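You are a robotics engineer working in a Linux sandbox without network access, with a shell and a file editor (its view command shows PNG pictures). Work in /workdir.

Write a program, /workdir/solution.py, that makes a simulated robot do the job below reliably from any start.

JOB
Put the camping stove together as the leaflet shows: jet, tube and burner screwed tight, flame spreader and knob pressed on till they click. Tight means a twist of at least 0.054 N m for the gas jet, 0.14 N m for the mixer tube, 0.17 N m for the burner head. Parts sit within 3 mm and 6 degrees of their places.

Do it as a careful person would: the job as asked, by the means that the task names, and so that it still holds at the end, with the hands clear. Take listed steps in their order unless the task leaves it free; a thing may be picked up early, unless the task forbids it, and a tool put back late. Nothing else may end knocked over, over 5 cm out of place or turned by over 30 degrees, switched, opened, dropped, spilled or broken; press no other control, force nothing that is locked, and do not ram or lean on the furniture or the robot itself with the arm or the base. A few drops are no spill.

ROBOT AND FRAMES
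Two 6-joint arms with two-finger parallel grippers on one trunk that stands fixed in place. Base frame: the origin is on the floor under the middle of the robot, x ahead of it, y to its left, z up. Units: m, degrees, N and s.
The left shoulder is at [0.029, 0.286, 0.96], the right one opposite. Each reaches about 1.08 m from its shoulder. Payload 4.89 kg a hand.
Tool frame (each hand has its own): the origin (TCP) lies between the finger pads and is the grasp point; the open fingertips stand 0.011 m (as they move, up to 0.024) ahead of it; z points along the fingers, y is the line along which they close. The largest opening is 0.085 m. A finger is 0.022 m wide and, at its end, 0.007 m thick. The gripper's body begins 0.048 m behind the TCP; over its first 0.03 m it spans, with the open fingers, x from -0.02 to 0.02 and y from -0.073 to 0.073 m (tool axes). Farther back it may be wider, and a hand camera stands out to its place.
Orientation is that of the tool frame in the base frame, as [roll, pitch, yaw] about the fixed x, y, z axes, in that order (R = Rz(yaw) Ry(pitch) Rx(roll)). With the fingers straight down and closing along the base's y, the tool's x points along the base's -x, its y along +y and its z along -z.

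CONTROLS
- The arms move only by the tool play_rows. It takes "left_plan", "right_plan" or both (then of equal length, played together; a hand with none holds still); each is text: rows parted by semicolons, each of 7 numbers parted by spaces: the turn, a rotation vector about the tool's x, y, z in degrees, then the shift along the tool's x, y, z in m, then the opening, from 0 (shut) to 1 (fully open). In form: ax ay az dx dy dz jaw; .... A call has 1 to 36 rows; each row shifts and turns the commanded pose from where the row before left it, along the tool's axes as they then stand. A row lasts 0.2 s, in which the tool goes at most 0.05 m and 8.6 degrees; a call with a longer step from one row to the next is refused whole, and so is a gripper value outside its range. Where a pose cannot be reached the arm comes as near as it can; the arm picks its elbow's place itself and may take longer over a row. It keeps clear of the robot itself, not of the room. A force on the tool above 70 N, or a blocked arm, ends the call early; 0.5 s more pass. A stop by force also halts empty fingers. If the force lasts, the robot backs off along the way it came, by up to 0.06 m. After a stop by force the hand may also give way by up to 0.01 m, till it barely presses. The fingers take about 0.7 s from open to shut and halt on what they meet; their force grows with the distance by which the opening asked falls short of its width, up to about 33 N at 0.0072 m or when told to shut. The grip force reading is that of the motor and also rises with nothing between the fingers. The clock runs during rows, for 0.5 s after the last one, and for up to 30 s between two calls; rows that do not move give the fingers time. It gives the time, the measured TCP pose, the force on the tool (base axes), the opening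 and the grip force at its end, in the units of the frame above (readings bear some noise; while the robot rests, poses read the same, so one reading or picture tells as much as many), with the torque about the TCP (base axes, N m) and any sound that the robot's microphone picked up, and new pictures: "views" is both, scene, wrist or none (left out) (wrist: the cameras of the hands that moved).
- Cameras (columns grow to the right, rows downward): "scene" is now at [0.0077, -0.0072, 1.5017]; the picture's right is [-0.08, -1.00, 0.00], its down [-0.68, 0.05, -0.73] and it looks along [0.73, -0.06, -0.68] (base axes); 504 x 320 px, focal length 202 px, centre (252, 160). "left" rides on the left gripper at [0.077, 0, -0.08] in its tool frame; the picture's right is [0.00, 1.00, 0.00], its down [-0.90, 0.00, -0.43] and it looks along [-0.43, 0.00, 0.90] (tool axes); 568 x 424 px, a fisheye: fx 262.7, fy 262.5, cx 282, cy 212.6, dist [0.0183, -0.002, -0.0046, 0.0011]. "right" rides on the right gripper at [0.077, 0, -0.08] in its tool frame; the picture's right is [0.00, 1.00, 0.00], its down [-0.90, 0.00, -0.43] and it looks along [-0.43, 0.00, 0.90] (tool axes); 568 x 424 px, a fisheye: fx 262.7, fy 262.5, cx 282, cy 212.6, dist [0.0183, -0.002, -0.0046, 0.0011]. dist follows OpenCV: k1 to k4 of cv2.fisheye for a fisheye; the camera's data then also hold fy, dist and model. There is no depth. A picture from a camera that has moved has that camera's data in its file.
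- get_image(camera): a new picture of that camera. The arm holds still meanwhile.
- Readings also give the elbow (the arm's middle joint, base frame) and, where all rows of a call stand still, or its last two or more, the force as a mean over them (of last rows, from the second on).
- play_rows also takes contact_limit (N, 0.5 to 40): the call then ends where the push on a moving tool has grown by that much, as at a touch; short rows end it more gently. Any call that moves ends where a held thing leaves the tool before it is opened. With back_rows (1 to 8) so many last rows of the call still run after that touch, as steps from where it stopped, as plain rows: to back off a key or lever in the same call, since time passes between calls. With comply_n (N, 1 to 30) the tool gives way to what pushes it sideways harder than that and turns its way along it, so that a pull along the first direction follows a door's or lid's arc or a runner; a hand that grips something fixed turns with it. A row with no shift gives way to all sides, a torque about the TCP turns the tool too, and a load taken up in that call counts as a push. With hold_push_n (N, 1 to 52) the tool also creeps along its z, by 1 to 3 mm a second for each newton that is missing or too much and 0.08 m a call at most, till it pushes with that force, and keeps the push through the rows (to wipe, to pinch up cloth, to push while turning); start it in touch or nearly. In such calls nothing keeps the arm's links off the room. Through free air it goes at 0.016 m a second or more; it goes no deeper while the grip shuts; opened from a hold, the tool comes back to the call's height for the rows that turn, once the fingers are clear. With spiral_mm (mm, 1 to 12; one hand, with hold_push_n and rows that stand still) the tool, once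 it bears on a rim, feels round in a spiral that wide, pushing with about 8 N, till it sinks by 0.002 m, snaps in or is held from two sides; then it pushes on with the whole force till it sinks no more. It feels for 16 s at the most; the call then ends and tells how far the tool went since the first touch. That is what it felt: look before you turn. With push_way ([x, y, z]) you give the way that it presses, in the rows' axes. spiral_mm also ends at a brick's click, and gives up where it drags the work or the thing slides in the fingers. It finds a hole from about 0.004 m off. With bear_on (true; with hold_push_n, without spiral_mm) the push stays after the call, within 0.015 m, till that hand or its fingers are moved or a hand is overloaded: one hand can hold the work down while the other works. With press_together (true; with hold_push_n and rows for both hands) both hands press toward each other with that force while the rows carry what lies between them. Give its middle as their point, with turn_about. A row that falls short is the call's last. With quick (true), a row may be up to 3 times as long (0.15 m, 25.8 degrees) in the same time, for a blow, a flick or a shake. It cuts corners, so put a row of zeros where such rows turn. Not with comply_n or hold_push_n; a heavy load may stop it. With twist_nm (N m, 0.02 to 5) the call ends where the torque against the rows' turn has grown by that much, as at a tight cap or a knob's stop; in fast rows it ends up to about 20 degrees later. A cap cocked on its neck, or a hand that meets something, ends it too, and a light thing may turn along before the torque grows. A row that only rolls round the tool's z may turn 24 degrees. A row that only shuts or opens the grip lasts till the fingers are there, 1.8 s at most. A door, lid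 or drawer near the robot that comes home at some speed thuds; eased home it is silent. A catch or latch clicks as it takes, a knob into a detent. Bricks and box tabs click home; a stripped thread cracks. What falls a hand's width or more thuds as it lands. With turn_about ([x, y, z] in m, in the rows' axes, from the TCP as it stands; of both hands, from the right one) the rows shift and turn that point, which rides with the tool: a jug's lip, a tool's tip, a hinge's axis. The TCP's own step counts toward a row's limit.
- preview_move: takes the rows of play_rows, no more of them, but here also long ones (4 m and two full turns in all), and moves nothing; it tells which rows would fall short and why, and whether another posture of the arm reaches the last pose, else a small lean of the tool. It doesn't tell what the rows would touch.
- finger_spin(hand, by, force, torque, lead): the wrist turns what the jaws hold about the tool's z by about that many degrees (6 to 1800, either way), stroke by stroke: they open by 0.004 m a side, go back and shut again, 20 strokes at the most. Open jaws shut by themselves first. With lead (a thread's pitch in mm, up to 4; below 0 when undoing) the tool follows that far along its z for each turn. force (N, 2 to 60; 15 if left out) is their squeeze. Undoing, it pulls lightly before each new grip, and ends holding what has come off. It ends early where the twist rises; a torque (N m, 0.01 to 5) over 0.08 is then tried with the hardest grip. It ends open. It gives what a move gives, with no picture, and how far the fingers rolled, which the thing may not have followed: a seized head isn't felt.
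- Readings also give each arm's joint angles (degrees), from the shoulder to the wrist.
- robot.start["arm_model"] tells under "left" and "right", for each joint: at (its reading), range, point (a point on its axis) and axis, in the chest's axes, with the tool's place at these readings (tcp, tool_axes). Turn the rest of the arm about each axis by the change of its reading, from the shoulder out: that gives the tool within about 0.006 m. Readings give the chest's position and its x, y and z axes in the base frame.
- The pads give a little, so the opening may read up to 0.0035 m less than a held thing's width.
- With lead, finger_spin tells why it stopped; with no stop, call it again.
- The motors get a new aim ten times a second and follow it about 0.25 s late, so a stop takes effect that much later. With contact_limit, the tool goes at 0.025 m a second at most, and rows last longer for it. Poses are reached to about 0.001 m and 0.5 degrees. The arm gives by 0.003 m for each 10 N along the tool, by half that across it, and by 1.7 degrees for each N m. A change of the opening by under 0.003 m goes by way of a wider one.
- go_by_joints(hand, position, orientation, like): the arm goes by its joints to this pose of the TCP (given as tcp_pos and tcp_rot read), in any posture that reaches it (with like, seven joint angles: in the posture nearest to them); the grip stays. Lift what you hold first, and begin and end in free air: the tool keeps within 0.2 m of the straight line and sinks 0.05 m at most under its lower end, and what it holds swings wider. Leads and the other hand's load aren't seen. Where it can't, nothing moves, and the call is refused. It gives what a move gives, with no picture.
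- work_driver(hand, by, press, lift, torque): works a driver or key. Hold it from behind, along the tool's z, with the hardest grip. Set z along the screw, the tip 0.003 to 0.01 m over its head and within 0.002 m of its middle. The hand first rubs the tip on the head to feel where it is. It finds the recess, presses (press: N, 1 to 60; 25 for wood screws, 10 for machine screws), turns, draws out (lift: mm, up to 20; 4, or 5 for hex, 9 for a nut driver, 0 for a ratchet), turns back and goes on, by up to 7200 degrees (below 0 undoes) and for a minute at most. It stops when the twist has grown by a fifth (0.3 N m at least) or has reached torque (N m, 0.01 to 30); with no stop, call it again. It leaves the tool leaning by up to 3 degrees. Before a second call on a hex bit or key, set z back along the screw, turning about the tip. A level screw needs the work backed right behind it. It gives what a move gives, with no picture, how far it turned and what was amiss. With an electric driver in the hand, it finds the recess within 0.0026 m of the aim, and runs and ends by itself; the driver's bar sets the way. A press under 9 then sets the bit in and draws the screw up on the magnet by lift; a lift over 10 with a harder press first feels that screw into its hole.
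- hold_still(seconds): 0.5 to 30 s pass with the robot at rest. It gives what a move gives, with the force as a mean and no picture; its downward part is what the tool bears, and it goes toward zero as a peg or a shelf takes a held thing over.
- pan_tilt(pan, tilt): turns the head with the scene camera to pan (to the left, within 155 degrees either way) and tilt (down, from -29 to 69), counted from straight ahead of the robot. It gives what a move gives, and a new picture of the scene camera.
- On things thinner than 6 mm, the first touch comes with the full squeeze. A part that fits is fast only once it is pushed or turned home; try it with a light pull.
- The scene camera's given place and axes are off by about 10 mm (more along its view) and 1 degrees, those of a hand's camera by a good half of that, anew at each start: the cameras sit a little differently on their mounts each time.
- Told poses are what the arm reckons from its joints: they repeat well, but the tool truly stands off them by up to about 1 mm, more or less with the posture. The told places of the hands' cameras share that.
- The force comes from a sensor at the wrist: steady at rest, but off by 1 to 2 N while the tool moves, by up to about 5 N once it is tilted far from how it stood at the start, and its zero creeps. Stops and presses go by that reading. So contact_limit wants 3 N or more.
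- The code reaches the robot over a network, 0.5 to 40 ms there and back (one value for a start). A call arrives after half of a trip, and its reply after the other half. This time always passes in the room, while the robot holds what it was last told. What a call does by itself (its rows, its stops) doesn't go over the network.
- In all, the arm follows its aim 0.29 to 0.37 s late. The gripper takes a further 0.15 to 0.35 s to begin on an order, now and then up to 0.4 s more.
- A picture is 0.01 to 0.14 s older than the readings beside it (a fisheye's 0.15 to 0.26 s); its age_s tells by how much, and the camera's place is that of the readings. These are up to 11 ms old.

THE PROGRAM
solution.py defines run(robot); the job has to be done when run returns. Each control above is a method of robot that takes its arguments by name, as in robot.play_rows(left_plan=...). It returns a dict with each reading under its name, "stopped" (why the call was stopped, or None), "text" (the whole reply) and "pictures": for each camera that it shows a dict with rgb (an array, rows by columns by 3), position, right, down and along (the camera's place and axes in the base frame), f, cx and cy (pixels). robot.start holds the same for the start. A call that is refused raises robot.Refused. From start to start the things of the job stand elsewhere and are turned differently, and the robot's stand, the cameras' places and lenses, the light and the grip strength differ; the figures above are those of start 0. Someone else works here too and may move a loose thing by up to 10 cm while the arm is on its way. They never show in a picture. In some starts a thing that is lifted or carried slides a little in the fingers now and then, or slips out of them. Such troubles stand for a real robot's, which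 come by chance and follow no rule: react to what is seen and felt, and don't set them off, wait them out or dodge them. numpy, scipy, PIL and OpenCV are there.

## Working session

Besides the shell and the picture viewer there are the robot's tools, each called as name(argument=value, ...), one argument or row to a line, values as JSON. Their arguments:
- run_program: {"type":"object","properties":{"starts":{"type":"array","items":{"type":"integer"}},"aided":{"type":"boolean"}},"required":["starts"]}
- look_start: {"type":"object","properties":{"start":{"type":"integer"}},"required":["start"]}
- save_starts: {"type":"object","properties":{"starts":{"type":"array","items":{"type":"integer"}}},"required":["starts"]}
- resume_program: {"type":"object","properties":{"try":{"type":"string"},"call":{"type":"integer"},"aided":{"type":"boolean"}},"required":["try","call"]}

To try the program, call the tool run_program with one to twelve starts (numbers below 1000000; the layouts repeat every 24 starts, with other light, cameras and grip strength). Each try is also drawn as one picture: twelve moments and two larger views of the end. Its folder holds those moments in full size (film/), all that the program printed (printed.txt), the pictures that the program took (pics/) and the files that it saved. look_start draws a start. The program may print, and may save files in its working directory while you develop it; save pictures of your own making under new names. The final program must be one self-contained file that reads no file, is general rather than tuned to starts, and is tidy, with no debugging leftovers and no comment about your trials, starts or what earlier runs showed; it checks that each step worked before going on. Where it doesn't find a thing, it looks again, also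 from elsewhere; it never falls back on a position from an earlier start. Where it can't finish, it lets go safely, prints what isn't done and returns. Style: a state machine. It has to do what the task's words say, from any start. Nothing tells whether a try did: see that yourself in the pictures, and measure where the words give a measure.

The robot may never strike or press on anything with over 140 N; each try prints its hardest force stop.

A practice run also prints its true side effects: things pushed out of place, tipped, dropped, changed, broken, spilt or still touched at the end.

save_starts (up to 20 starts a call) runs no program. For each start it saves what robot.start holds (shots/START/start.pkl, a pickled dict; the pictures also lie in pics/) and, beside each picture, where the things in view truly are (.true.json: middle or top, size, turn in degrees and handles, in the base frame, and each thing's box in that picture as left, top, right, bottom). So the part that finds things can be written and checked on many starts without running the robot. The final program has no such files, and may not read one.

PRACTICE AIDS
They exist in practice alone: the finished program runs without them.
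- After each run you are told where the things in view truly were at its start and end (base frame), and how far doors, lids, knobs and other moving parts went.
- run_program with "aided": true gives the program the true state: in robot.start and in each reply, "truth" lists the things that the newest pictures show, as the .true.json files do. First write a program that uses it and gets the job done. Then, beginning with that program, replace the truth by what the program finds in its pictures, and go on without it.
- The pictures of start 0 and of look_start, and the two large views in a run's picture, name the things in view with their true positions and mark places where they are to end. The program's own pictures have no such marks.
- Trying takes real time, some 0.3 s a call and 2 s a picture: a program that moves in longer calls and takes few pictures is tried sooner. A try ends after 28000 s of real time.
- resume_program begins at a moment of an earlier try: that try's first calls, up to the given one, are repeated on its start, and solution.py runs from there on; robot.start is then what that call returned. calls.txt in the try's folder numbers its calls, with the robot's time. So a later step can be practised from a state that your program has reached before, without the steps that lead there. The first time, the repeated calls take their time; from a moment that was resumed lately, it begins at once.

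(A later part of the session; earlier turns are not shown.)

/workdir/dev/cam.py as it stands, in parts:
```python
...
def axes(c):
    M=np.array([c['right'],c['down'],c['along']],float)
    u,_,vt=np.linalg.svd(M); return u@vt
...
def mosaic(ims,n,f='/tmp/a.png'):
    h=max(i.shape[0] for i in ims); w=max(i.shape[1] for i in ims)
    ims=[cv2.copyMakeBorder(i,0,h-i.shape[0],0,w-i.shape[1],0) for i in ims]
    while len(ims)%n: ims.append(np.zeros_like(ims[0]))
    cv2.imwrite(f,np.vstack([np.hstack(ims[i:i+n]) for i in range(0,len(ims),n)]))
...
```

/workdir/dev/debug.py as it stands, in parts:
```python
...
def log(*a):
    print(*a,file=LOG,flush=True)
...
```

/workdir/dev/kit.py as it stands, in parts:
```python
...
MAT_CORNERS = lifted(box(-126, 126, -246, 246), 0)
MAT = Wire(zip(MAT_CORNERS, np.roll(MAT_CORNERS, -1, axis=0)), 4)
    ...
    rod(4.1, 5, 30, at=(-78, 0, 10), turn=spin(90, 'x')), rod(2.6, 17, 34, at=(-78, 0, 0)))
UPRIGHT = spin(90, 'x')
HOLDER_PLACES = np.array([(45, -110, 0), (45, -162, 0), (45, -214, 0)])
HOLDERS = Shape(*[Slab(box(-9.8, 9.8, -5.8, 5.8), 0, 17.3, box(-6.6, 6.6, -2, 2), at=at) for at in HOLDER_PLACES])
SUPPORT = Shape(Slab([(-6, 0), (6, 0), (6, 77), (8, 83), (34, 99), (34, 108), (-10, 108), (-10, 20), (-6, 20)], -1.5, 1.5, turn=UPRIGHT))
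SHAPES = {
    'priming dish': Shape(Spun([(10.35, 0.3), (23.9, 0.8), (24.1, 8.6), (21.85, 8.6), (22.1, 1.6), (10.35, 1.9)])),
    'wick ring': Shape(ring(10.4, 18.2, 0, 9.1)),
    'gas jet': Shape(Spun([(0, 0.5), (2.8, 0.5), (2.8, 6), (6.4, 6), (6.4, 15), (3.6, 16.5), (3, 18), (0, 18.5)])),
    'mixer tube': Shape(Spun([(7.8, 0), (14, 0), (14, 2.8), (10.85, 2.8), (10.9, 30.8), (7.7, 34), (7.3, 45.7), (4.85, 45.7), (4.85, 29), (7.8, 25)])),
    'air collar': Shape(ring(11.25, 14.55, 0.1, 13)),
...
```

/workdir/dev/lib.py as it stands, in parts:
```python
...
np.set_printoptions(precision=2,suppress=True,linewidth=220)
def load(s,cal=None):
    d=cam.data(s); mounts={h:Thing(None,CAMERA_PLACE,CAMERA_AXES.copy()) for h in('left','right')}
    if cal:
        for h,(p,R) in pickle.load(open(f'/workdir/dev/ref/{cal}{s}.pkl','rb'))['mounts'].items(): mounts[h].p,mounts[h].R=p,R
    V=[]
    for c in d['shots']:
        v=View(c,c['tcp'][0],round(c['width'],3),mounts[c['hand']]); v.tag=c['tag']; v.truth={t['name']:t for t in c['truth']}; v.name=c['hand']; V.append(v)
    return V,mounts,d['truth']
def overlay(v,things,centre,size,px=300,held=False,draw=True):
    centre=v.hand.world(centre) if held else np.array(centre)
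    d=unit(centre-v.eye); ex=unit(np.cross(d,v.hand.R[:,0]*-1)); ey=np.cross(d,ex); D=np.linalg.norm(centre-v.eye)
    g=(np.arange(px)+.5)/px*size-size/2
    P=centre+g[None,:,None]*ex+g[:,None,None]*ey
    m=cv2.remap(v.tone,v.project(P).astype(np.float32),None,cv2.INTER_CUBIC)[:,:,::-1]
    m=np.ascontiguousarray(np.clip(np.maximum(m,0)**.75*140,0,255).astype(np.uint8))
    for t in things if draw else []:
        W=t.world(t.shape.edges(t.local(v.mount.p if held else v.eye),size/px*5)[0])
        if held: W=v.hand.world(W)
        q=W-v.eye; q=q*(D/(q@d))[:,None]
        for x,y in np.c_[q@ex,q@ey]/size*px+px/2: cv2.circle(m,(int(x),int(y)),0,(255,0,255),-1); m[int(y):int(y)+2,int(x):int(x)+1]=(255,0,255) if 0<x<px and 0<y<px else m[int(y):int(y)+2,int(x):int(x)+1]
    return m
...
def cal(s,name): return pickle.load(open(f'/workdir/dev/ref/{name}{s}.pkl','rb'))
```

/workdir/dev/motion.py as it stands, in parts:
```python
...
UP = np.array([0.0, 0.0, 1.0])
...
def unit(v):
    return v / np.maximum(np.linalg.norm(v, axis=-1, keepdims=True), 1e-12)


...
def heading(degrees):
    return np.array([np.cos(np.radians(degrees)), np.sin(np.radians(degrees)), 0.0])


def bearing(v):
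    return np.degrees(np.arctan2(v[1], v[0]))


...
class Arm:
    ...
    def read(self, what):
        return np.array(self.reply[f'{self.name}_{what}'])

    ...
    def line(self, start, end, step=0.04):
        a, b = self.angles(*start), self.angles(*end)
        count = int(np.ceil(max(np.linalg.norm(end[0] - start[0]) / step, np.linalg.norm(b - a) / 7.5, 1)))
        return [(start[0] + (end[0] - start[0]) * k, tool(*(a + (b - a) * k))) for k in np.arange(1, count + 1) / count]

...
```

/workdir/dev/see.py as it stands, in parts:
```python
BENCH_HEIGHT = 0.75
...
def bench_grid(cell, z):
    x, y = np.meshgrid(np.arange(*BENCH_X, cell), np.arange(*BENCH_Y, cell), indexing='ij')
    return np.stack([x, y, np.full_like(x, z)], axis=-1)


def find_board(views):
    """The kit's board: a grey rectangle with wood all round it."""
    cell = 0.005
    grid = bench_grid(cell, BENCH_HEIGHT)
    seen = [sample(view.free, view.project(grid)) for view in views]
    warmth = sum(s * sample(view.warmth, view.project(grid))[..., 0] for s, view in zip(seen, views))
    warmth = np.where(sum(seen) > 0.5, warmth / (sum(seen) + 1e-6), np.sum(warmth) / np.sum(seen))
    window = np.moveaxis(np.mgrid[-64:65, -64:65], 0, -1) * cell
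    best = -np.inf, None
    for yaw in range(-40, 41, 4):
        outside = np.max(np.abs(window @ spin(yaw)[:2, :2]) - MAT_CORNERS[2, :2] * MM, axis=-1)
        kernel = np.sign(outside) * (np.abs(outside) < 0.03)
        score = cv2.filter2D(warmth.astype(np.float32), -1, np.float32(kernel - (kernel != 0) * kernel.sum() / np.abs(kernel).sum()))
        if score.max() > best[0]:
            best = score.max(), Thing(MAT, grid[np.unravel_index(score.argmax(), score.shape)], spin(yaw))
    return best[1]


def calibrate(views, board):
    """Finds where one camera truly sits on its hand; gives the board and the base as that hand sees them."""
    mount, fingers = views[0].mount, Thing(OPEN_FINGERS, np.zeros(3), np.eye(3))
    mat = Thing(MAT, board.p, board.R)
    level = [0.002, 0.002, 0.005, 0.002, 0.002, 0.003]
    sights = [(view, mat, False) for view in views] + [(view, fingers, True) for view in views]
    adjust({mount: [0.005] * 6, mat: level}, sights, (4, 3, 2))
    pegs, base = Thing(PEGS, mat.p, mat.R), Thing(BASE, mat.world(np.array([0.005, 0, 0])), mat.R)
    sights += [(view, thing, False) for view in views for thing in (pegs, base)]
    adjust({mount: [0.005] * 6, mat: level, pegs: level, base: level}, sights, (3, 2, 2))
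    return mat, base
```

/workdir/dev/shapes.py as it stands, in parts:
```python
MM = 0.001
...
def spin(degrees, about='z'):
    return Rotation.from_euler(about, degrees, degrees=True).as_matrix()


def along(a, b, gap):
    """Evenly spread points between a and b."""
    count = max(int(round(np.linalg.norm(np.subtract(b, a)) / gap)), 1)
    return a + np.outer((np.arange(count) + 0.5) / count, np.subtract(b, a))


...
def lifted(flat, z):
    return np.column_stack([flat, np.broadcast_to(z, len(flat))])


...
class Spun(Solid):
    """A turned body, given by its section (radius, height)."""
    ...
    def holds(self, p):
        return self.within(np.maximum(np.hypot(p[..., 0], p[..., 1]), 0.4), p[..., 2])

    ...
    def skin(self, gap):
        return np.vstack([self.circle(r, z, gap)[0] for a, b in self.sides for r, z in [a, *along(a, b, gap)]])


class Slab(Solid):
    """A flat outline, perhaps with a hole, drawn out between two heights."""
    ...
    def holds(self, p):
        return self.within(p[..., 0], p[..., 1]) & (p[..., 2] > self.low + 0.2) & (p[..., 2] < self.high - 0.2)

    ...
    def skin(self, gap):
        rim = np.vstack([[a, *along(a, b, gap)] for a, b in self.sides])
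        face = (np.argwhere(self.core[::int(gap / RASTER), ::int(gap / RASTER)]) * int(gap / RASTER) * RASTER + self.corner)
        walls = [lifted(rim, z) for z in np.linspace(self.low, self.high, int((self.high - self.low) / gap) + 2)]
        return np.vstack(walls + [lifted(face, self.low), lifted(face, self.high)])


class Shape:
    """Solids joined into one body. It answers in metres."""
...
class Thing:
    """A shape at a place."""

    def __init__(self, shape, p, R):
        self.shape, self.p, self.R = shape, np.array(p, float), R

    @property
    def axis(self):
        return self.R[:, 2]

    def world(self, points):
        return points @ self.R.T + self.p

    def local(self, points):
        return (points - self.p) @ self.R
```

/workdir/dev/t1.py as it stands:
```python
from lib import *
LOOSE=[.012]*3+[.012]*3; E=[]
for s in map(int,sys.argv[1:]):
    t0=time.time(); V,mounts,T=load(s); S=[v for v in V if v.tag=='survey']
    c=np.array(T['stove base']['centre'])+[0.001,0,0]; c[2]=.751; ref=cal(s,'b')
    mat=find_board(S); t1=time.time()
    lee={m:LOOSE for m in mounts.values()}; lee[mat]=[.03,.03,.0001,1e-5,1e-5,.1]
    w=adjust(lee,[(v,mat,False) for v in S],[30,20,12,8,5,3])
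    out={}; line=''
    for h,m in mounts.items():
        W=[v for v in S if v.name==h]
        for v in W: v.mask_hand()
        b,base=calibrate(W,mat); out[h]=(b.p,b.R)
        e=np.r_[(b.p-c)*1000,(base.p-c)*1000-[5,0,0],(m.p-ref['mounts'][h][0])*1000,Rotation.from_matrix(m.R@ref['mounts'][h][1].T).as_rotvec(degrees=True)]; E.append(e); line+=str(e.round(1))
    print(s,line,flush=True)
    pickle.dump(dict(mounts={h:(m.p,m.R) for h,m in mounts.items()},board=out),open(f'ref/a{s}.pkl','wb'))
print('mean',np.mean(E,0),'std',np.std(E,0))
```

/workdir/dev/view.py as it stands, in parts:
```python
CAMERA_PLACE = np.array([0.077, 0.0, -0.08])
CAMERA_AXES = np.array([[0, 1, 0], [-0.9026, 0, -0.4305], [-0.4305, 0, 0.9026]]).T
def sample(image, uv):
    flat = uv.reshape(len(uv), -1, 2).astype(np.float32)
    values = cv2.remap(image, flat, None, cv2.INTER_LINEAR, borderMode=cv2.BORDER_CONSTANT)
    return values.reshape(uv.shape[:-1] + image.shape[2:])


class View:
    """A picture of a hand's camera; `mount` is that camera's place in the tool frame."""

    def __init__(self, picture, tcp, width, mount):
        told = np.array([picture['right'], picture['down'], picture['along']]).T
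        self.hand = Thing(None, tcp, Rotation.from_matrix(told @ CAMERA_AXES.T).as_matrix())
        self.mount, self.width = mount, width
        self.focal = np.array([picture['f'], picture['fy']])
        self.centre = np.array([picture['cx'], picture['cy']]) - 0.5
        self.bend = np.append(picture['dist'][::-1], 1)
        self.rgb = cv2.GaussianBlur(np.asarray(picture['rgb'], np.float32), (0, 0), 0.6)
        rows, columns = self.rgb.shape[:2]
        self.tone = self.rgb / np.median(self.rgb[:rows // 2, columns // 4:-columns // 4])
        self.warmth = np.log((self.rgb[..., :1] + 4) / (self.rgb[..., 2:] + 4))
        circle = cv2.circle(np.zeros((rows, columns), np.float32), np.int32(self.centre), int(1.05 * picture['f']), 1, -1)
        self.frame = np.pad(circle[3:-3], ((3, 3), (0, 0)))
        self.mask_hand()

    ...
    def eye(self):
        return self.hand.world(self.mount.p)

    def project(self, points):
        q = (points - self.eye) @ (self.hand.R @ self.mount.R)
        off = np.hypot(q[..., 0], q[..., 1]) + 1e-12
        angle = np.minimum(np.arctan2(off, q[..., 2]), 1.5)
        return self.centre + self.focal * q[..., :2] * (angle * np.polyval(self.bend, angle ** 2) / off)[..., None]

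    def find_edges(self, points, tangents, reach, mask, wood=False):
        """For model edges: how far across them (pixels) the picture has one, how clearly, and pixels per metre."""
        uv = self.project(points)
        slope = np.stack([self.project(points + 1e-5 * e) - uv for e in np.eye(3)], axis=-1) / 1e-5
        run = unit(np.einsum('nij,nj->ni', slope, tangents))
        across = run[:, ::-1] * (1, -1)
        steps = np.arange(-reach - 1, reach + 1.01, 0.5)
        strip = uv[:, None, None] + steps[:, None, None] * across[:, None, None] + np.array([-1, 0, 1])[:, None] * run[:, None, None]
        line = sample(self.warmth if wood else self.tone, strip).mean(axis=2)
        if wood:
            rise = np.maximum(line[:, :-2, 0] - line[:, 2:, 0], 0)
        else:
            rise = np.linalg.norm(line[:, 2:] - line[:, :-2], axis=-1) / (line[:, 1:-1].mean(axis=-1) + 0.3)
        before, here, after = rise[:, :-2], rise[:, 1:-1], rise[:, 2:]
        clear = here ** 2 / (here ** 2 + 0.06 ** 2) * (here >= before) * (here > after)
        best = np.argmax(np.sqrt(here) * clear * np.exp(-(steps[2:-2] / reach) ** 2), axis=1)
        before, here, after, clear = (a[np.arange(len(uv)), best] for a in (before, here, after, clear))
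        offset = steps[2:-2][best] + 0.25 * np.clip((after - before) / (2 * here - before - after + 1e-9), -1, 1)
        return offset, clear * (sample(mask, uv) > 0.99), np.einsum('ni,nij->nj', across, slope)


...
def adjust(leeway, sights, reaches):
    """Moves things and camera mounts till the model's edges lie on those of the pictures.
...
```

```bash
cd /workdir/dev; export OMP_NUM_THREADS=1 OPENBLAS_NUM_THREADS=1
cat > t8.py <<'E'
from lib import *
C={}
for s in range(24):
    V,mounts,T=load(s,'a'); c=np.array(T['stove base']['centre'])+[0.001,0,0]; c[2]=.751
    S=[v for v in V if v.tag=='survey']; rng=np.random.default_rng(s)
    for h in mounts:
        W=[v for v in S if v.name==h]
        P=c+np.c_[rng.uniform(-.12,.12,300),rng.uniform(-.24,.24,300),np.zeros(300)]
        px=[sample(v.rgb,v.project(P))[sample(v.free,v.project(P))>.99] for v in W]
        white=np.median(np.vstack(px),0)
        if s in(0,6,7,12,14): print(s,h,white,[round(np.median(p[:,1])) for p in px if len(p)>20])
        def add(n,v,P):
            uv=v.project(P); x=sample(v.rgb,uv)[sample(v.free,uv)>.99]; l=np.log((x+3)/(white+3)); C.setdefault(n,[]).append(np.c_[l[:,0]-l[:,1],l[:,2]-l[:,1],l.mean(1)*0+np.log((x/white).mean(1)+.02),np.full(len(l),s)])
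        for v in W:
            add('mat',v,P[:100]); add('wood',v,c+np.c_[rng.uniform(-.12,.12,100),rng.choice([-1,1],100)*rng.uniform(.26,.36,100),np.full(100,-.011)])
            for n,sh in SHAPES.items():
                t=v.truth.get(n)
                if t and t['tilt']<2:
                    th=Thing(sh,[*t['centre'][:2],t['foot_top_z'][0]],np.eye(3)); q=sh.skin(2*MM); q=q[rng.choice(len(q),200)]; q=q[sh.holds(q-unit(th.local(v.eye)-q)*-0+[0,0,0])|True]
                    r=np.hypot(q[:,0],q[:,1]); 
                    q=rng.uniform(-1,1,(1500,3))*[.03,.03,.046]*([.25,.25,.4] if 'jet' in n else 1); q=q[sh.holds(q)][:60]
                    if len(q): add(n,v,th.world(q))
ims=[]
for n,a in C.items():
    a=np.vstack(a); m=np.array([np.median(a[a[:,3]==s,:3],0) for s in np.unique(a[:,3])])
    print(n.ljust(15),np.percentile(a[:,:3],[5,25,50,75,95],axis=0).T.round(2).tolist(),'per start sd',m.std(0))
E
python t8.py
```

```text
0 left [128.88 140.6  142.14] [136, 153, 134, 144, 139, 133]
0 right [131.91 140.   139.23] [149, 142, 148, 140, 129, 138]
6 left [73.48 74.18 68.16] [86, 72, 69, 75, 72, 77]
6 right [79.88 79.44 73.2 ] [79, 79, 78, 77, 78, 85]
7 left [94.26 95.69 93.11] [93, 102, 85, 90, 97, 103]
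7 right [82.43 81.31 76.47] [88, 76, 99, 79, 79, 79]
12 left [184.9  195.91 200.92] [231, 187, 207, 195, 195, 202]
12 right [172.02 185.43 192.59] [189, 194, 180, 185, 184, 182]
14 left [88.79 91.72 90.74] [97, 84, 99, 91, 93, 93]
14 right [87.39 89.96 87.31] [106, 81, 106, 99, 85, 83]
mat             [[-0.02, -0.01, -0.0, 0.0, 0.06], [-0.07, -0.01, 0.0, 0.01, 0.03], [-0.74, -0.14, 0.02, 0.09, 0.2]] per start sd [0.   0.   0.01]
wood            [[0.09, 0.26, 0.28, 0.31, 0.34], [-0.48, -0.43, -0.4, -0.35, -0.1], [-0.51, -0.16, -0.04, 0.06, 0.19]] per start sd [0.01 0.01 0.06]
wick ring       [[0.05, 0.06, 0.07, 0.09, 0.16], [-0.22, -0.12, -0.1, -0.08, -0.06], [-0.6, -0.01, 0.28, 0.41, 0.58]] per start sd [0.01 0.01 0.12]
gas jet         [[0.16, 0.23, 0.28, 0.31, 0.45], [-1.45, -1.08, -0.89, -0.71, -0.43], [-0.89, -0.58, -0.36, -0.15, 0.14]] per start sd [0.04 0.09 0.1 ]
mixer tube      [[-0.01, 0.02, 0.05, 0.1, 0.23], [-0.27, -0.09, -0.04, -0.01, 0.01], [-0.76, -0.41, -0.25, -0.06, 0.31]] per start sd [0.04 0.04 0.08]
air collar      [[0.6, 0.94, 1.13, 1.39, 1.86], [-0.83, -0.48, -0.31, -0.15, -0.05], [-1.64, -1.22, -0.93, -0.65, -0.27]] per start sd [0.09 0.15 0.13]
wind guard      [[-0.08, -0.03, -0.01, 0.05, 0.27], [-0.4, -0.05, 0.01, 0.04, 0.08], [-2.33, -1.67, -1.35, -0.95, -0.52]] per start sd [0.05 0.06 0.11]
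burner head     [[0.16, 0.26, 0.29, 0.32, 0.45], [-1.47, -1.11, -0.98, -0.9, -0.5], [-0.93, -0.68, -0.48, -0.22, 0.19]] per start sd [0.02 0.05 0.15]
flame spreader  [[0.05, 0.07, 0.09, 0.11, 0.2], [-0.25, -0.13, -0.09, -0.06, -0.03], [-0.62, -0.38, -0.18, 0.04, 0.36]] per start sd [0.01 0.02 0.08]
valve knob      [[-0.67, -0.58, -0.49, -0.34, -0.03], [0.19, 0.44, 0.51, 0.54, 0.58], [-1.0, -0.56, -0.3, -0.17, -0.03]] per start sd [0.06 0.03 0.09]
priming dish    [[0.13, 0.25, 0.31, 0.37, 0.49], [-1.61, -1.14, -0.94, -0.71, -0.36], [-1.13, -0.75, -0.51, -0.23, 0.2]] per start sd [0.04 0.16 0.14]
```

```bash
cd /workdir/dev; export OMP_NUM_THREADS=1 OPENBLAS_NUM_THREADS=1; python - <<'E'
s=open('view.py').read()
s=s.replace("""        self.tone = self.rgb / np.median(self.rgb[:rows // 2, columns // 4:-columns // 4])
        self.warmth = np.log((self.rgb[..., :1] + 4) / (self.rgb[..., 2:] + 4))
""","")
s=s.replace("""        line = sample(self.warmth if wood else self.tone, strip).mean(axis=2)
        if wood:
            rise = np.maximum(line[:, :-2, 0] - line[:, 2:, 0], 0)
""","""        line = self.tone(strip).mean(axis=2)
        if wood:
            rise = np.maximum(warmth(line[:, :-2]) - warmth(line[:, 2:]), 0)
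""")
s=s.replace("""    def find_edges(""","""    def tone(self, uv):
        \"\"\"Colours relative to the grey of the board.\"\"\"
        return (sample(self.rgb, uv) + 3) / self.mount.grey

    def shows(self, points):
        return sample(self.free, self.project(points)) > 0.99

    def find_edges(""")
s=s.replace('''class View:''','''def warmth(tone):
    return np.log(tone[..., 0] / tone[..., 2])


class Mount(Thing):
    """A camera's place in its tool frame, and the colour in which it sees the board."""

    def __init__(self):
        super().__init__(None, CAMERA_PLACE, CAMERA_AXES)
        self.grey = np.full(3, 120, np.float32)


class View:''').replace('''"""A picture of a hand's camera; `mount` is that camera's place in the tool frame."""''','''"""A picture of a hand's camera."""''')
open('view.py','w').write(s)
s=open('see.py').read()
a=s.index("    seen = [sample"); b=s.index("    window = ")
s=s[:a]+'''    seen = np.array([view.shows(grid) for view in views])
    warm = np.array([warmth(view.tone(view.project(grid))) for view in views])
    warm = np.float32(np.sum(seen * (warm - warm[seen].mean()), axis=0) / (seen.sum(axis=0) + 0.1))
'''+s[b:].replace("warmth.astype(np.float32)","warm")
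s=s.replace("""    level = [""","""    spots = mat.world(lifted(np.mgrid[-0.11:0.11:0.02, -0.23:0.23:0.02].reshape(2, -1).T, 0))
    mount.grey = mount.grey * np.median(np.vstack([view.tone(view.project(spots))[view.shows(spots)] for view in views]), axis=0)
    level = [""")
open('see.py','w').write(s)
s=open('lib.py').read()
s=s.replace("Thing(None,CAMERA_PLACE,CAMERA_AXES.copy())","Mount()")
s=s.replace("['mounts'].items(): mounts[h].p,mounts[h].R=p,R","['mounts'].items(): mounts[h].p,mounts[h].R=p,R; mounts[h].grey=pickle.load(open(f'/workdir/dev/ref/a{s}.pkl','rb'))['grey'][h]")
s=s.replace("m=cv2.remap(v.tone,v.project(P).astype(np.float32),None,cv2.INTER_CUBIC)[:,:,::-1]","m=(cv2.remap(v.rgb,v.project(P).astype(np.float32),None,cv2.INTER_CUBIC)/v.mount.grey.mean())[:,:,::-1]")
s=s.replace("def load(s,cal=None):","def load(s,cal=None,only=None):").replace("    for c in d['shots']:\n","    for c in d['shots']:\n        if only and c['tag'] not in only: continue\n")
open('lib.py','w').write(s)
s=open('t1.py').read()
s=s.replace("board=out)","board=out,grey={h:m.grey for h,m in mounts.items()})").replace("load(s)","load(s,only=['survey'])")
open('t1.py','w').write(s)
E
python t1.py $(seq 0 11) |tail -1 & python t1.py $(seq 12 23) | tail -1; wait
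cat >> see.py <<'E'


def ramp(value, low, high):
    return np.clip((value - low) / (high - low), 0, 1)


def likeness(material, tone, on_mat):
    """How much colours look like a material and unlike what lies behind it, from 0 to 1."""
    red, blue = np.log(tone[..., 0] / tone[..., 1]), np.log(tone[..., 2] / tone[..., 1])
    light, plain = np.log(tone.mean(axis=-1)), ramp(np.abs(red - blue - 0.1), 0.42, 0.2)
    if material == 'brass':
        return ramp(-blue - 0.5 * red, 0.35, 0.6) * ramp(red, 0.8, 0.6)
    if material == 'red':
        return ramp(red + 0.3 * blue, 0.3, 0.7)
    if material == 'blue':
        return ramp(blue - red, 0.3, 0.8)
    if material == 'black':
        return ramp(light, -0.55, -1.0) * ramp(np.abs(red - blue), 0.7, 0.4)
    plain = plain * np.where(on_mat, ramp(red - blue, 0.02, 0.09), ramp(red - blue, -0.12, -0.04))
    return plain * (ramp(light, -0.3, 0.15) if material == 'white' else ramp(light, -1.2, -0.8))
E
cat > /tmp/v.py <<'E'
import sys; sys.path.insert(0,'/workdir/dev')
from lib import *
ims=[]
for s in map(int,sys.argv[1:]):
    V,mounts,T=load(s,'a',['survey']); b=Thing(MAT,*cal(s,'a')['board']['left'])
    G=bench_grid(.002,.76)[40:-40,60:-60]; acc={}; n=0
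    for v in V:
        t=v.tone(v.project(G)); w=v.shows(G)/np.linalg.norm(G-v.eye,axis=-1)**4; n=n+w
        hit=G+(G-v.eye)*((b.p[2]-.76)/(.76-v.eye[2])); on=np.all(np.abs(b.local(hit)[...,:2])<[.128,.248],-1)
        for m in 'brass red blue black white steel'.split(): acc[m]=acc.get(m,0)+w*likeness(m,t,on)
        acc['rgb']=acc.get('rgb',0)+w[...,None]*t
    n=n+1e-6
    ims+=[np.uint8(np.clip(x[::-1,::-1],0,255)) for x in (acc['rgb'][...,::-1]/n[...,None]*140,np.dstack([acc[m]/n for m in('blue','brass','red')])*255,np.dstack([acc[m]/n for m in('black','steel','white')])*255)]
mosaic(ims,3)
E
python /tmp/v.py 3 6 12 13
```

```text
mean [ 0.04 -0.19  0.06  0.   -0.23 -0.26  0.03 -0.18 -0.03 -0.04 -0.01 -0.02] std [0.4  0.41 0.38 0.42 0.49 0.77 0.11 0.11 0.58 0.02 0.03 0.03]
mean [-0.1   0.19 -0.1  -0.16  0.11 -0.29  0.02 -0.21  0.15 -0.05 -0.    0.  ] std [0.51 0.54 0.66 0.47 0.62 0.8  0.14 0.1  0.72 0.02 0.04 0.05]
```

View /tmp/a.png

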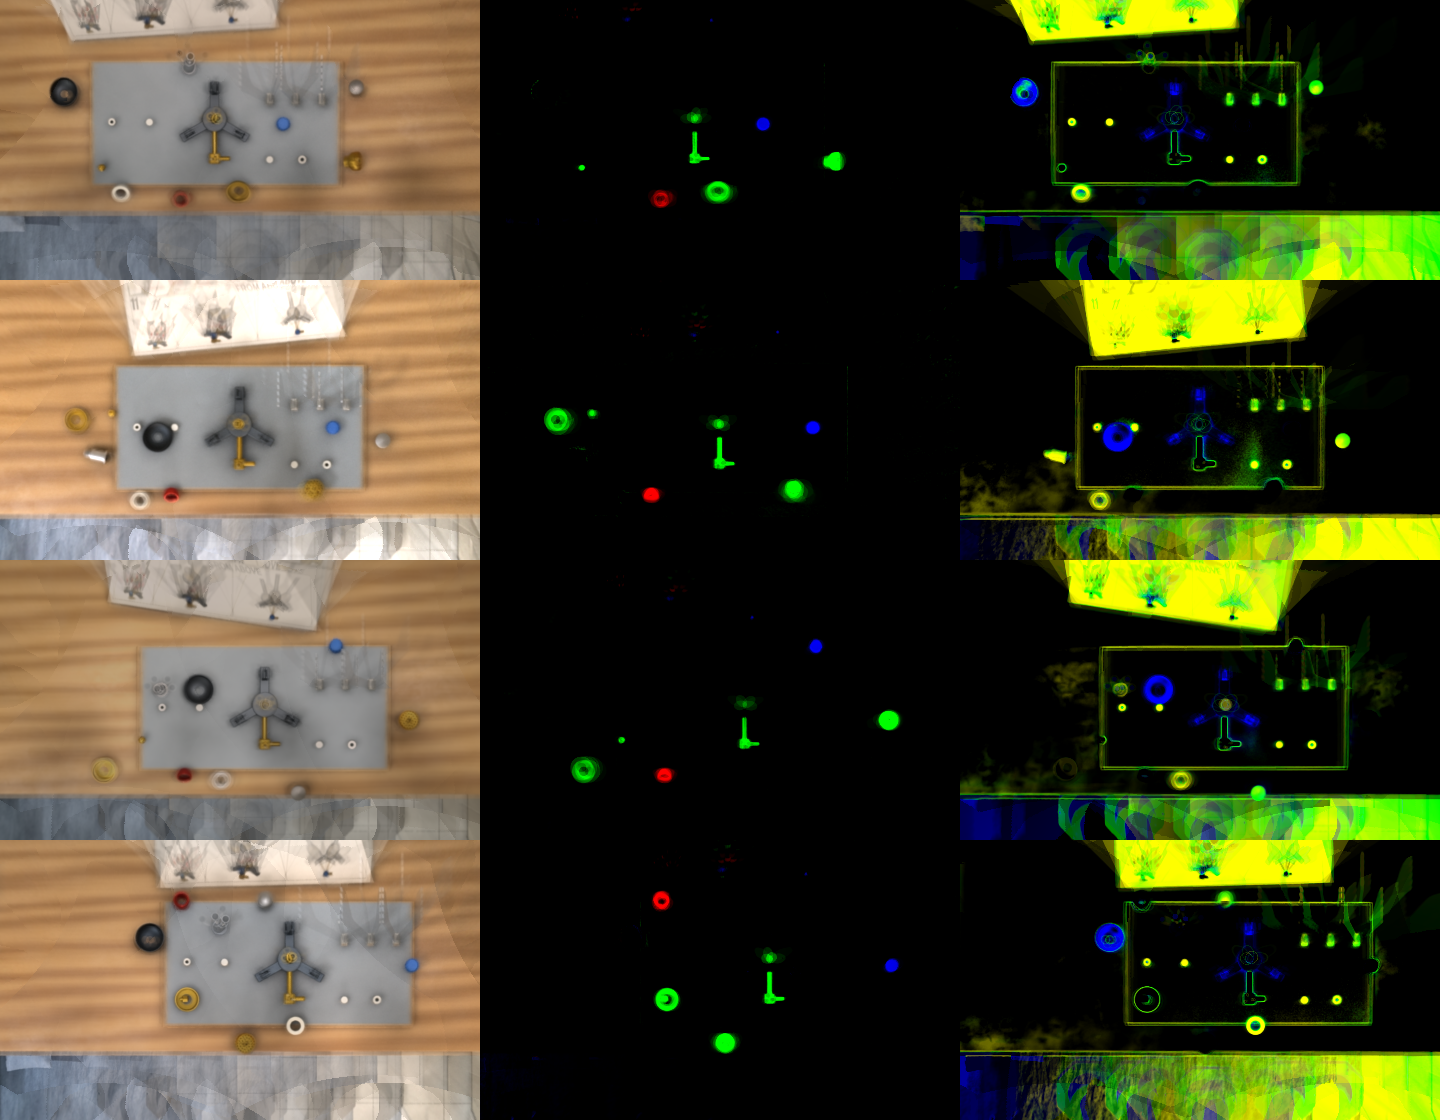

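```bash
cd /workdir/dev; export OMP_NUM_THREADS=1 OPENBLAS_NUM_THREADS=1; python - <<'E'
s=open('kit.py').read()
s=s[:s.index('SHAPES = {')]+'''

class Part(Shape):
    """A round part of the stove, with its foot at the origin."""

    def __init__(self, name, material, section):
        super().__init__(Spun(section))
        self.name, self.material = name, material
        self.section = np.array(section) * MM
        self.radius, self.height = self.section.max(axis=0)
        self.middle = self.height / 2 * UP
        self.span = np.linalg.norm(self.section - (0, self.height / 2), axis=1).max()

    def drop(self, axes):
        """How far the lowest point lies under the middle, for these directions of the axis."""
        r, z = self.section.T
        return np.max(np.hypot(axes[..., :1], axes[..., 1:2]) * r - axes[..., 2:] * (z - self.height / 2), axis=-1)

    def posed(self, middle, axis):
        return Thing(self, middle - self.height / 2 * axis, axes_along(axis))


DISH = Part('priming dish', 'brass', [(10.35, 0.3), (23.9, 0.8), (24.1, 8.6), (21.85, 8.6), (22.1, 1.6), (10.35, 1.9)])
WICK = Part('wick ring', 'white', [(10.4, 0), (18.2, 0), (18.2, 9.1), (10.4, 8.8)])
JET = Part('gas jet', 'brass', [(0, 0.5), (2.8, 0.5), (2.8, 6), (6.4, 6), (6.4, 15), (3.6, 16.5), (3, 18), (0, 18.5)])
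TUBE = Part('mixer tube', 'steel', [(7.8, 0), (14, 0), (14, 2.8), (10.85, 2.8), (10.9, 30.6), (7.9, 34.5), (7.3, 45.7),
                                    (4.85, 45.7), (4.85, 29), (7.8, 25)])
COLLAR = Part('air collar', 'red', [(11.25, 0.4), (14.5, 0), (14.5, 13), (11.25, 12.6)])
GUARD = Part('wind guard', 'black', [(8.4, 0.4), (16, 0.6), (23, 3.3), (28.7, 7.7), (28.7, 17.2), (27.3, 17.4), (27.3, 9),
                                     (21.5, 4.6), (15, 2.1), (8.4, 1.1)])
BURNER = Part('burner head', 'brass', [(7, 0), (12, 0), (12.3, 7), (18.4, 15), (18.3, 29.3), (2.9, 28.6), (2.9, 20), (7, 12)])
SPREADER = Part('flame spreader', 'steel', [(0, 0), (2.6, 0), (2.6, 9), (5.5, 9), (5.5, 11.7), (15, 11.7), (15, 19.5), (0, 22)])
KNOB = Part('valve knob', 'blue', [(3, 1), (12.5, 1), (12.7, 15), (7, 17.2), (0, 17.7), (0, 11), (3, 11)])
PARTS = DISH, WICK, JET, TUBE, COLLAR, GUARD, BURNER, SPREADER, KNOB
BOARD_THICKNESS = 0.011
'''
open('kit.py','w').write(s)
s=open('shapes.py').read()
s=s.replace('''def along(''','''def axes_along(z):
    """Axes whose z points this way."""
    x = unit(np.cross(z, (0.6, 0.64, 0.48)))
    return np.column_stack([x, np.cross(z, x), z])


def along(''',1)
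s=s.replace('''    def world(self''','''    @property
    def middle(self):
        return self.world(self.shape.middle)

    def world(self''')
open('shapes.py','w').write(s)
s=open('see.py').read()
a=s.index('def find_board'); b=s.index('def calibrate')
s=s[:a]+'''def from_above(views, grid, measure):
    """The mean of a measure over the views, for each point of a grid; the nearest views count most."""
    weights = [view.shows(grid) / np.linalg.norm(grid - view.eye, axis=-1) ** 2 for view in views]
    total = sum(weight * measure(view, view.tone(view.project(grid))) for weight, view in zip(weights, views))
    return np.float32(total / (sum(weights) + 1e-6))


def best_match(image, grid, pattern):
    """Where on the bench a pattern, given as a function of x and y, fits a top view best."""
    window = np.moveaxis(np.mgrid[-64:65, -64:65], 0, -1) * (grid[1, 0, 0] - grid[0, 0, 0])
    best = -np.inf, None, None
    for yaw in np.arange(-40, 41, 1.5):
        kernel = pattern(*np.moveaxis(window @ spin(yaw)[:2, :2], -1, 0))
        kernel = (kernel > 0) / np.sum(kernel > 0) - (kernel < 0) / np.sum(kernel < 0)
        score = cv2.filter2D(image, -1, np.float32(kernel))
        if score.max() > best[0]:
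            best = score.max(), grid[np.unravel_index(score.argmax(), score.shape)], spin(yaw)
    return best


def find_board(views):
    """The kit's board: a grey rectangle with wood all round it."""
    def pattern(x, y):
        outside = np.maximum(np.abs(x) - MAT_CORNERS[2, 0] * MM, np.abs(y) - MAT_CORNERS[2, 1] * MM)
        return outside * (np.abs(outside) < 0.03)

    grid = bench_grid(0.005, BENCH_HEIGHT)
    score, p, R = best_match(from_above(views, grid, lambda view, tone: warmth(tone)), grid, pattern)
    return Thing(MAT, p, R) if score > 0.15 else None


def find_leaflet(views, board):
    """The foot of the leaflet: white paper behind a strip of wood."""
    grid = bench_grid(0.004, board.p[2] - BOARD_THICKNESS)
    paper = from_above(views, grid, lambda view, tone: ramp(warmth(tone), 0.5, 0.3)) * (board.local(grid)[..., 0] > 0.13)
    _, p, R = best_match(paper, grid, lambda x, y: np.where((x > 0) & (np.abs(y) < 0.21), 1, -1) * (np.abs(x) < 0.014) * (np.abs(y) < 0.24))
    return Thing(LEAFLET, p, R)


'''+s[b:]
a=s.index('def likeness')
s=s[:a]+'''def likeness(material, view, tone, grid, board):
    """How much a view's colours at a grid of points look like a material and unlike what lies behind, from 0 to 1."""
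    red, blue = np.log(tone[..., 0] / tone[..., 1]), np.log(tone[..., 2] / tone[..., 1])
    light = np.log(tone.mean(axis=-1))
    if material == 'brass':
        return ramp(-blue - 0.5 * red, 0.35, 0.6) * ramp(red, 0.8, 0.6)
    if material == 'red':
        return ramp(red + 0.3 * blue, 0.3, 0.7)
    if material == 'blue':
        return ramp(blue - red, 0.3, 0.8)
    if material == 'black':
        return ramp(light, -0.55, -1.0) * ramp(np.abs(red - blue), 0.7, 0.4)
    plain = ramp(red - blue, 0.52, 0.3) * ramp(red - blue, -0.15, -0.05)
    rays = grid - view.eye
    behind = view.eye + rays * (board.p[2] - view.eye[2]) / np.minimum(rays[..., 2:], -MM)
    on_mat = np.all(np.abs(board.local(behind)[..., :2]) < MAT_CORNERS[2, :2] * MM + 2 * MM, axis=-1)
    if material == 'white':
        return plain * np.where(on_mat, ramp(red - blue, 0.03, 0.1), 1) * ramp(light, -0.35, 0.1)
    blur = 2 * MM / np.linalg.norm(grid[1, 0] - grid[0, 0])
    busy = cv2.GaussianBlur(np.abs(light - cv2.GaussianBlur(light, (0, 0), blur)), (0, 0), blur)
    return plain * np.where(on_mat, np.maximum(ramp(red - blue, 0.03, 0.1), ramp(busy, 0.02, 0.05)), 1) * ramp(light, -1.2, -0.8)


class Window:
    """A square of cells that faces an eye. Its features: edge direction (two channels) and likeness."""

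    def __init__(self, eye, centre, cell, size):
        self.eye, self.centre, self.cell, self.size = eye, centre, cell, size
        self.axes, self.distance = axes_along(unit(centre - eye)), np.linalg.norm(centre - eye)

    def cells(self, points):
        q = (points - self.eye) @ self.axes
        return q[..., :2] / q[..., 2:] * self.distance / self.cell + self.size / 2

    def read(self, view, material, board):
        steps = (np.arange(2 * self.size) + 0.5 - self.size) * self.cell / 2
        grid = self.centre + steps[:, None, None] * self.axes[:, 0] + steps[:, None] * self.axes[:, 1]
        tone = view.tone(view.project(grid))
        du, dv = np.gradient(np.log(tone + 0.25), self.cell / 2 * view.focal[0] / self.distance, axis=(0, 1))
        cosine, sine = np.sum(dv ** 2 - du ** 2, axis=-1), -2 * np.sum(du * dv, axis=-1)
        scale = np.sum(du ** 2 + dv ** 2, axis=-1) ** 0.5
        scale = 1 / (scale * (scale + 0.15) + 1e-6)
        features = np.dstack([cosine * scale, sine * scale, likeness(material, view, tone, grid, board)])
        return cv2.resize(np.float32(features * view.shows(grid)[..., None]), (self.size,) * 2, interpolation=cv2.INTER_AREA)

    def draw(self, thing):
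        """What `read` should give for a thing, weighted so that their product is a score."""
        def splat(points, weights=None):
            return np.histogram2d(*self.cells(points).T, 2 * self.size, [(0, self.size)] * 2, weights=weights)[0]

        points, tangents = thing.shape.edges(thing.local(self.eye), self.cell / 2)
        run = self.cells(thing.world(points + tangents * self.cell / 2)) - self.cells(thing.world(points))
        twice = (run @ (1, 1j)) ** 2 / (np.linalg.norm(run, axis=1) + 1e-9)
        edges = cv2.GaussianBlur(np.dstack([splat(thing.world(points), part) for part in (twice.real, twice.imag)]), (0, 0), 1.3)
        inside = cv2.morphologyEx(np.float32(splat(thing.world(thing.shape.skin(round(self.cell / 2, 4)))) > 0), cv2.MORPH_CLOSE, np.ones((3, 3)))
        around = cv2.dilate(inside, cv2.getStructuringElement(cv2.MORPH_ELLIPSE, (13, 13))) - inside
        colour = inside - around * inside.sum() / around.sum()
        features = np.dstack([edges / np.linalg.norm(edges), 0.6 * colour / np.linalg.norm(colour)])
        return cv2.resize(np.float32(features), (self.size,) * 2, interpolation=cv2.INTER_AREA) / 8


CELLS_TO_RIM, PATTERN_SIZE = 11, 28
DIRECTIONS = np.array([spin(turn) @ spin(tilt, 'y') @ UP for tilt in range(0, 181, 9)
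                       for turn in np.linspace(0, 360, int(40 * np.sin(np.radians(tilt))) + 1, endpoint=False)])


@cache
def patterns(part):
    """How a part looks with its axis along each of the DIRECTIONS, in a window's axes."""
    window = Window(-0.2 * UP, np.zeros(3), part.span / CELLS_TO_RIM, PATTERN_SIZE)
    drawn, result = {}, []
    for axis in DIRECTIONS:
        tilt, turn = round(np.degrees(np.arccos(axis[2]))), bearing(axis)
        if tilt not in drawn:
            drawn[tilt] = window.draw(part.posed(np.zeros(3), window.axes @ spin(tilt, 'y') @ UP))
        turned = cv2.warpAffine(drawn[tilt], cv2.getRotationMatrix2D((PATTERN_SIZE / 2 - 0.5,) * 2, turn, 1), (PATTERN_SIZE,) * 2)
        result.append((turned @ spin(2 * turn).T).ravel())
    return np.float32(result)


def best_views(views, point, count):
    """The nearest views that show the space round a point."""
    cloud = point + 0.015 * DIRECTIONS[::20]
    return sorted((view for view in views if view.shows(cloud).mean() > 0.6),
                  key=lambda view: np.linalg.norm(view.eye - point) / view.shows(cloud).mean())[:count]


def search(part, views, spot, radius, board):
    """Likely poses of a part that rests near a spot, the best first."""
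    cell = part.span / CELLS_TO_RIM
    table, drop = board.p[2] - BOARD_THICKNESS, part.drop(DIRECTIONS)
    sideways, heights = np.arange(-radius, radius, cell), np.arange(drop.min() - MM, drop.max() + 0.015, max(cell, 0.0015))
    middles = np.stack(np.meshgrid(spot[0] + sideways, spot[1] + sideways, table + heights), axis=-1).reshape(-1, 3)
    total = np.zeros((len(DIRECTIONS), len(middles)), np.float32)
    for view in views:
        shifts = 2 * int((radius + 0.008) / cell) + 1
        window = Window(view.eye, middles.mean(axis=0), cell, PATTERN_SIZE + shifts - 1)
        patches = np.lib.stride_tricks.sliding_window_view(window.read(view, part.material, board), (PATTERN_SIZE, PATTERN_SIZE, 3))
        scores = patterns(part)[np.argmax(DIRECTIONS @ window.axes @ DIRECTIONS.T, axis=1)] @ patches.reshape(shifts ** 2, -1).T
        total += scores[:, np.clip(np.int32(np.round(window.cells(middles) - PATTERN_SIZE / 2)), 0, shifts - 1) @ (shifts, 1)]
    total *= np.abs(middles[:, 2] - drop[:, None] - table - 0.0065) < 0.0085
    best, found = total.max(axis=1), []
    while len(found) < 4:
        k = best.argmax()
        found.append((best[k] / len(views), part.posed(middles[total[k].argmax()], DIRECTIONS[k])))
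        best[DIRECTIONS @ DIRECTIONS[k] > 0.85] = -1
    return found


def score(thing, views, board):
    """How well the pictures bear out a thing's place."""
    windows = [Window(view.eye, thing.middle, thing.shape.span / CELLS_TO_RIM / 1.5, 42) for view in views]
    return np.mean([np.sum(w.read(view, thing.shape.material, board) * w.draw(thing)) / 1.5 for w, view in zip(windows, views)])
'''
open('see.py','w').write(s)
s=open('kit.py').read()
s=s.replace("UPRIGHT = spin(90, 'x')\n","UPRIGHT = spin(90, 'x')\nLEAFLET = Shape(Slab([(0, 0), (193, 0), (193, 265), (175, 265), (0, 6)], -212, 212, turn=UPRIGHT))\n")
open('kit.py','w').write(s)
E
cat > t9.py <<'E'
from lib import *
for s in map(int,sys.argv[1:]):
    V,mounts,T=load(s,'a'); b=Thing(MAT,*cal(s,'a')['board']['left']); S=[v for v in V if v.tag=='survey']
    L=find_leaflet(S,b); t=T['stove leaflet']; f=np.array(t['centre'])-.0965*heading(t['yaw']+90); print(s,'leaflet',(L.p-f)[:2]*1000,round(bearing(L.R[:,0])-t['yaw']-90,1))
    for part in PARTS:
        t=[v.truth[part.name] for v in S if part.name in v.truth][0]; c=np.array(t['centre']); t0=time.time()
        W=best_views(S,c,6); r=search(part,W,c+[.002,-.003,0],.012,b); t1=time.time(); line=''
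        for sc,th in r[:3]:
            adjust({th:[.003]*3+[.15]*3},[(v,th,False) for v in W],(3,2,2))
            line+=f' | {sc:.2f} {score(th,W,b):.2f} e{np.linalg.norm(th.middle-c)*1000:.1f} t{np.degrees(np.arccos(th.axis[2])):.0f}'
        print(' ',part.name[-5:],'t',t['tilt'],len(W),line,round(t1-t0,2),round(time.time()-t1,2))
E
python t9.py 3 13
```

```text
3 leaflet [0.26 8.73] -0.5
   dish t 20 6  | 0.73 0.75 e1.3 t19 | 0.61 0.60 e4.0 t163 | 0.61 0.62 e4.1 t13 0.26 0.22
   ring t 23 6  | 0.73 0.70 e0.7 t157 | 0.72 0.70 e0.7 t23 | 0.62 0.62 e2.8 t11 0.21 0.23
  s jet t 0 6  | 0.55 0.48 e1.2 t11 | 0.55 0.47 e0.6 t160 | 0.51 0.43 e1.5 t166 0.89 0.18
   tube t 0 6  | 0.33 0.36 e1.0 t1 | 0.22 0.20 e11.2 t178 | 0.20 0.17 e5.3 t33 0.2 0.26
  ollar t 0 6  | 0.83 0.80 e0.2 t179 | 0.83 0.79 e0.2 t1 | 0.64 0.62 e1.4 t153 0.42 0.27
  guard t 0 4  | 0.62 0.63 e0.6 t1 | 0.55 0.51 e3.9 t173 | 0.48 0.43 e10.0 t34 0.23 0.24
   head t 67 6  | 0.53 0.55 e2.0 t69 | 0.46 0.41 e3.1 t170 | 0.44 0.41 e4.6 t63 0.31 0.33
  eader t 0 6  | 0.39 0.37 e1.3 t2 | 0.37 0.32 e5.5 t132 | 0.37 0.31 e3.4 t39 0.35 0.22
   knob t 0 6  | 0.70 0.62 e0.4 t3 | 0.68 0.61 e1.7 t177 | 0.63 0.56 e1.2 t30 0.48 0.26
13 leaflet [3.44 1.37] 0.0
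   dish t 0 6  | 0.77 0.78 e0.2 t1 | 0.70 0.67 e2.6 t172 | 0.69 0.65 e1.1 t33 0.14 0.37
   ring t 0 6  | 0.80 0.79 e0.6 t180 | 0.79 0.79 e0.6 t0 | 0.70 0.66 e1.7 t152 0.24 0.27
  s jet t 90 6  | 0.38 0.36 e1.3 t96 | 0.32 0.30 e2.2 t28 | 0.31 0.28 e1.6 t165 0.7 0.24
   tube t 0 6  | 0.33 0.33 e0.3 t0 | 0.23 0.20 e4.4 t153 | 0.20 0.18 e5.0 t172 0.13 0.38
  ollar t 0 6  | 0.84 0.79 e0.2 t180 | 0.84 0.79 e0.2 t0 | 0.65 0.54 e0.6 t137 0.29 0.26
  guard t 0 6  | 0.73 0.77 e0.8 t0 | 0.61 0.59 e5.8 t176 | 0.53 0.45 e12.4 t148 0.1 0.36
   head t 0 6  | 0.59 0.62 e0.1 t1 | 0.53 0.50 e4.9 t37 | 0.53 0.49 e14.3 t171 0.14 0.29
  eader t 0 6  | 0.48 0.42 e0.4 t2 | 0.45 0.35 e3.1 t33 | 0.44 0.37 e3.1 t128 0.16 0.16
   knob t 0 5  | 0.72 0.64 e0.8 t1 | 0.70 0.62 e0.8 t177 | 0.68 0.60 e1.4 t32 0.19 0.13
```

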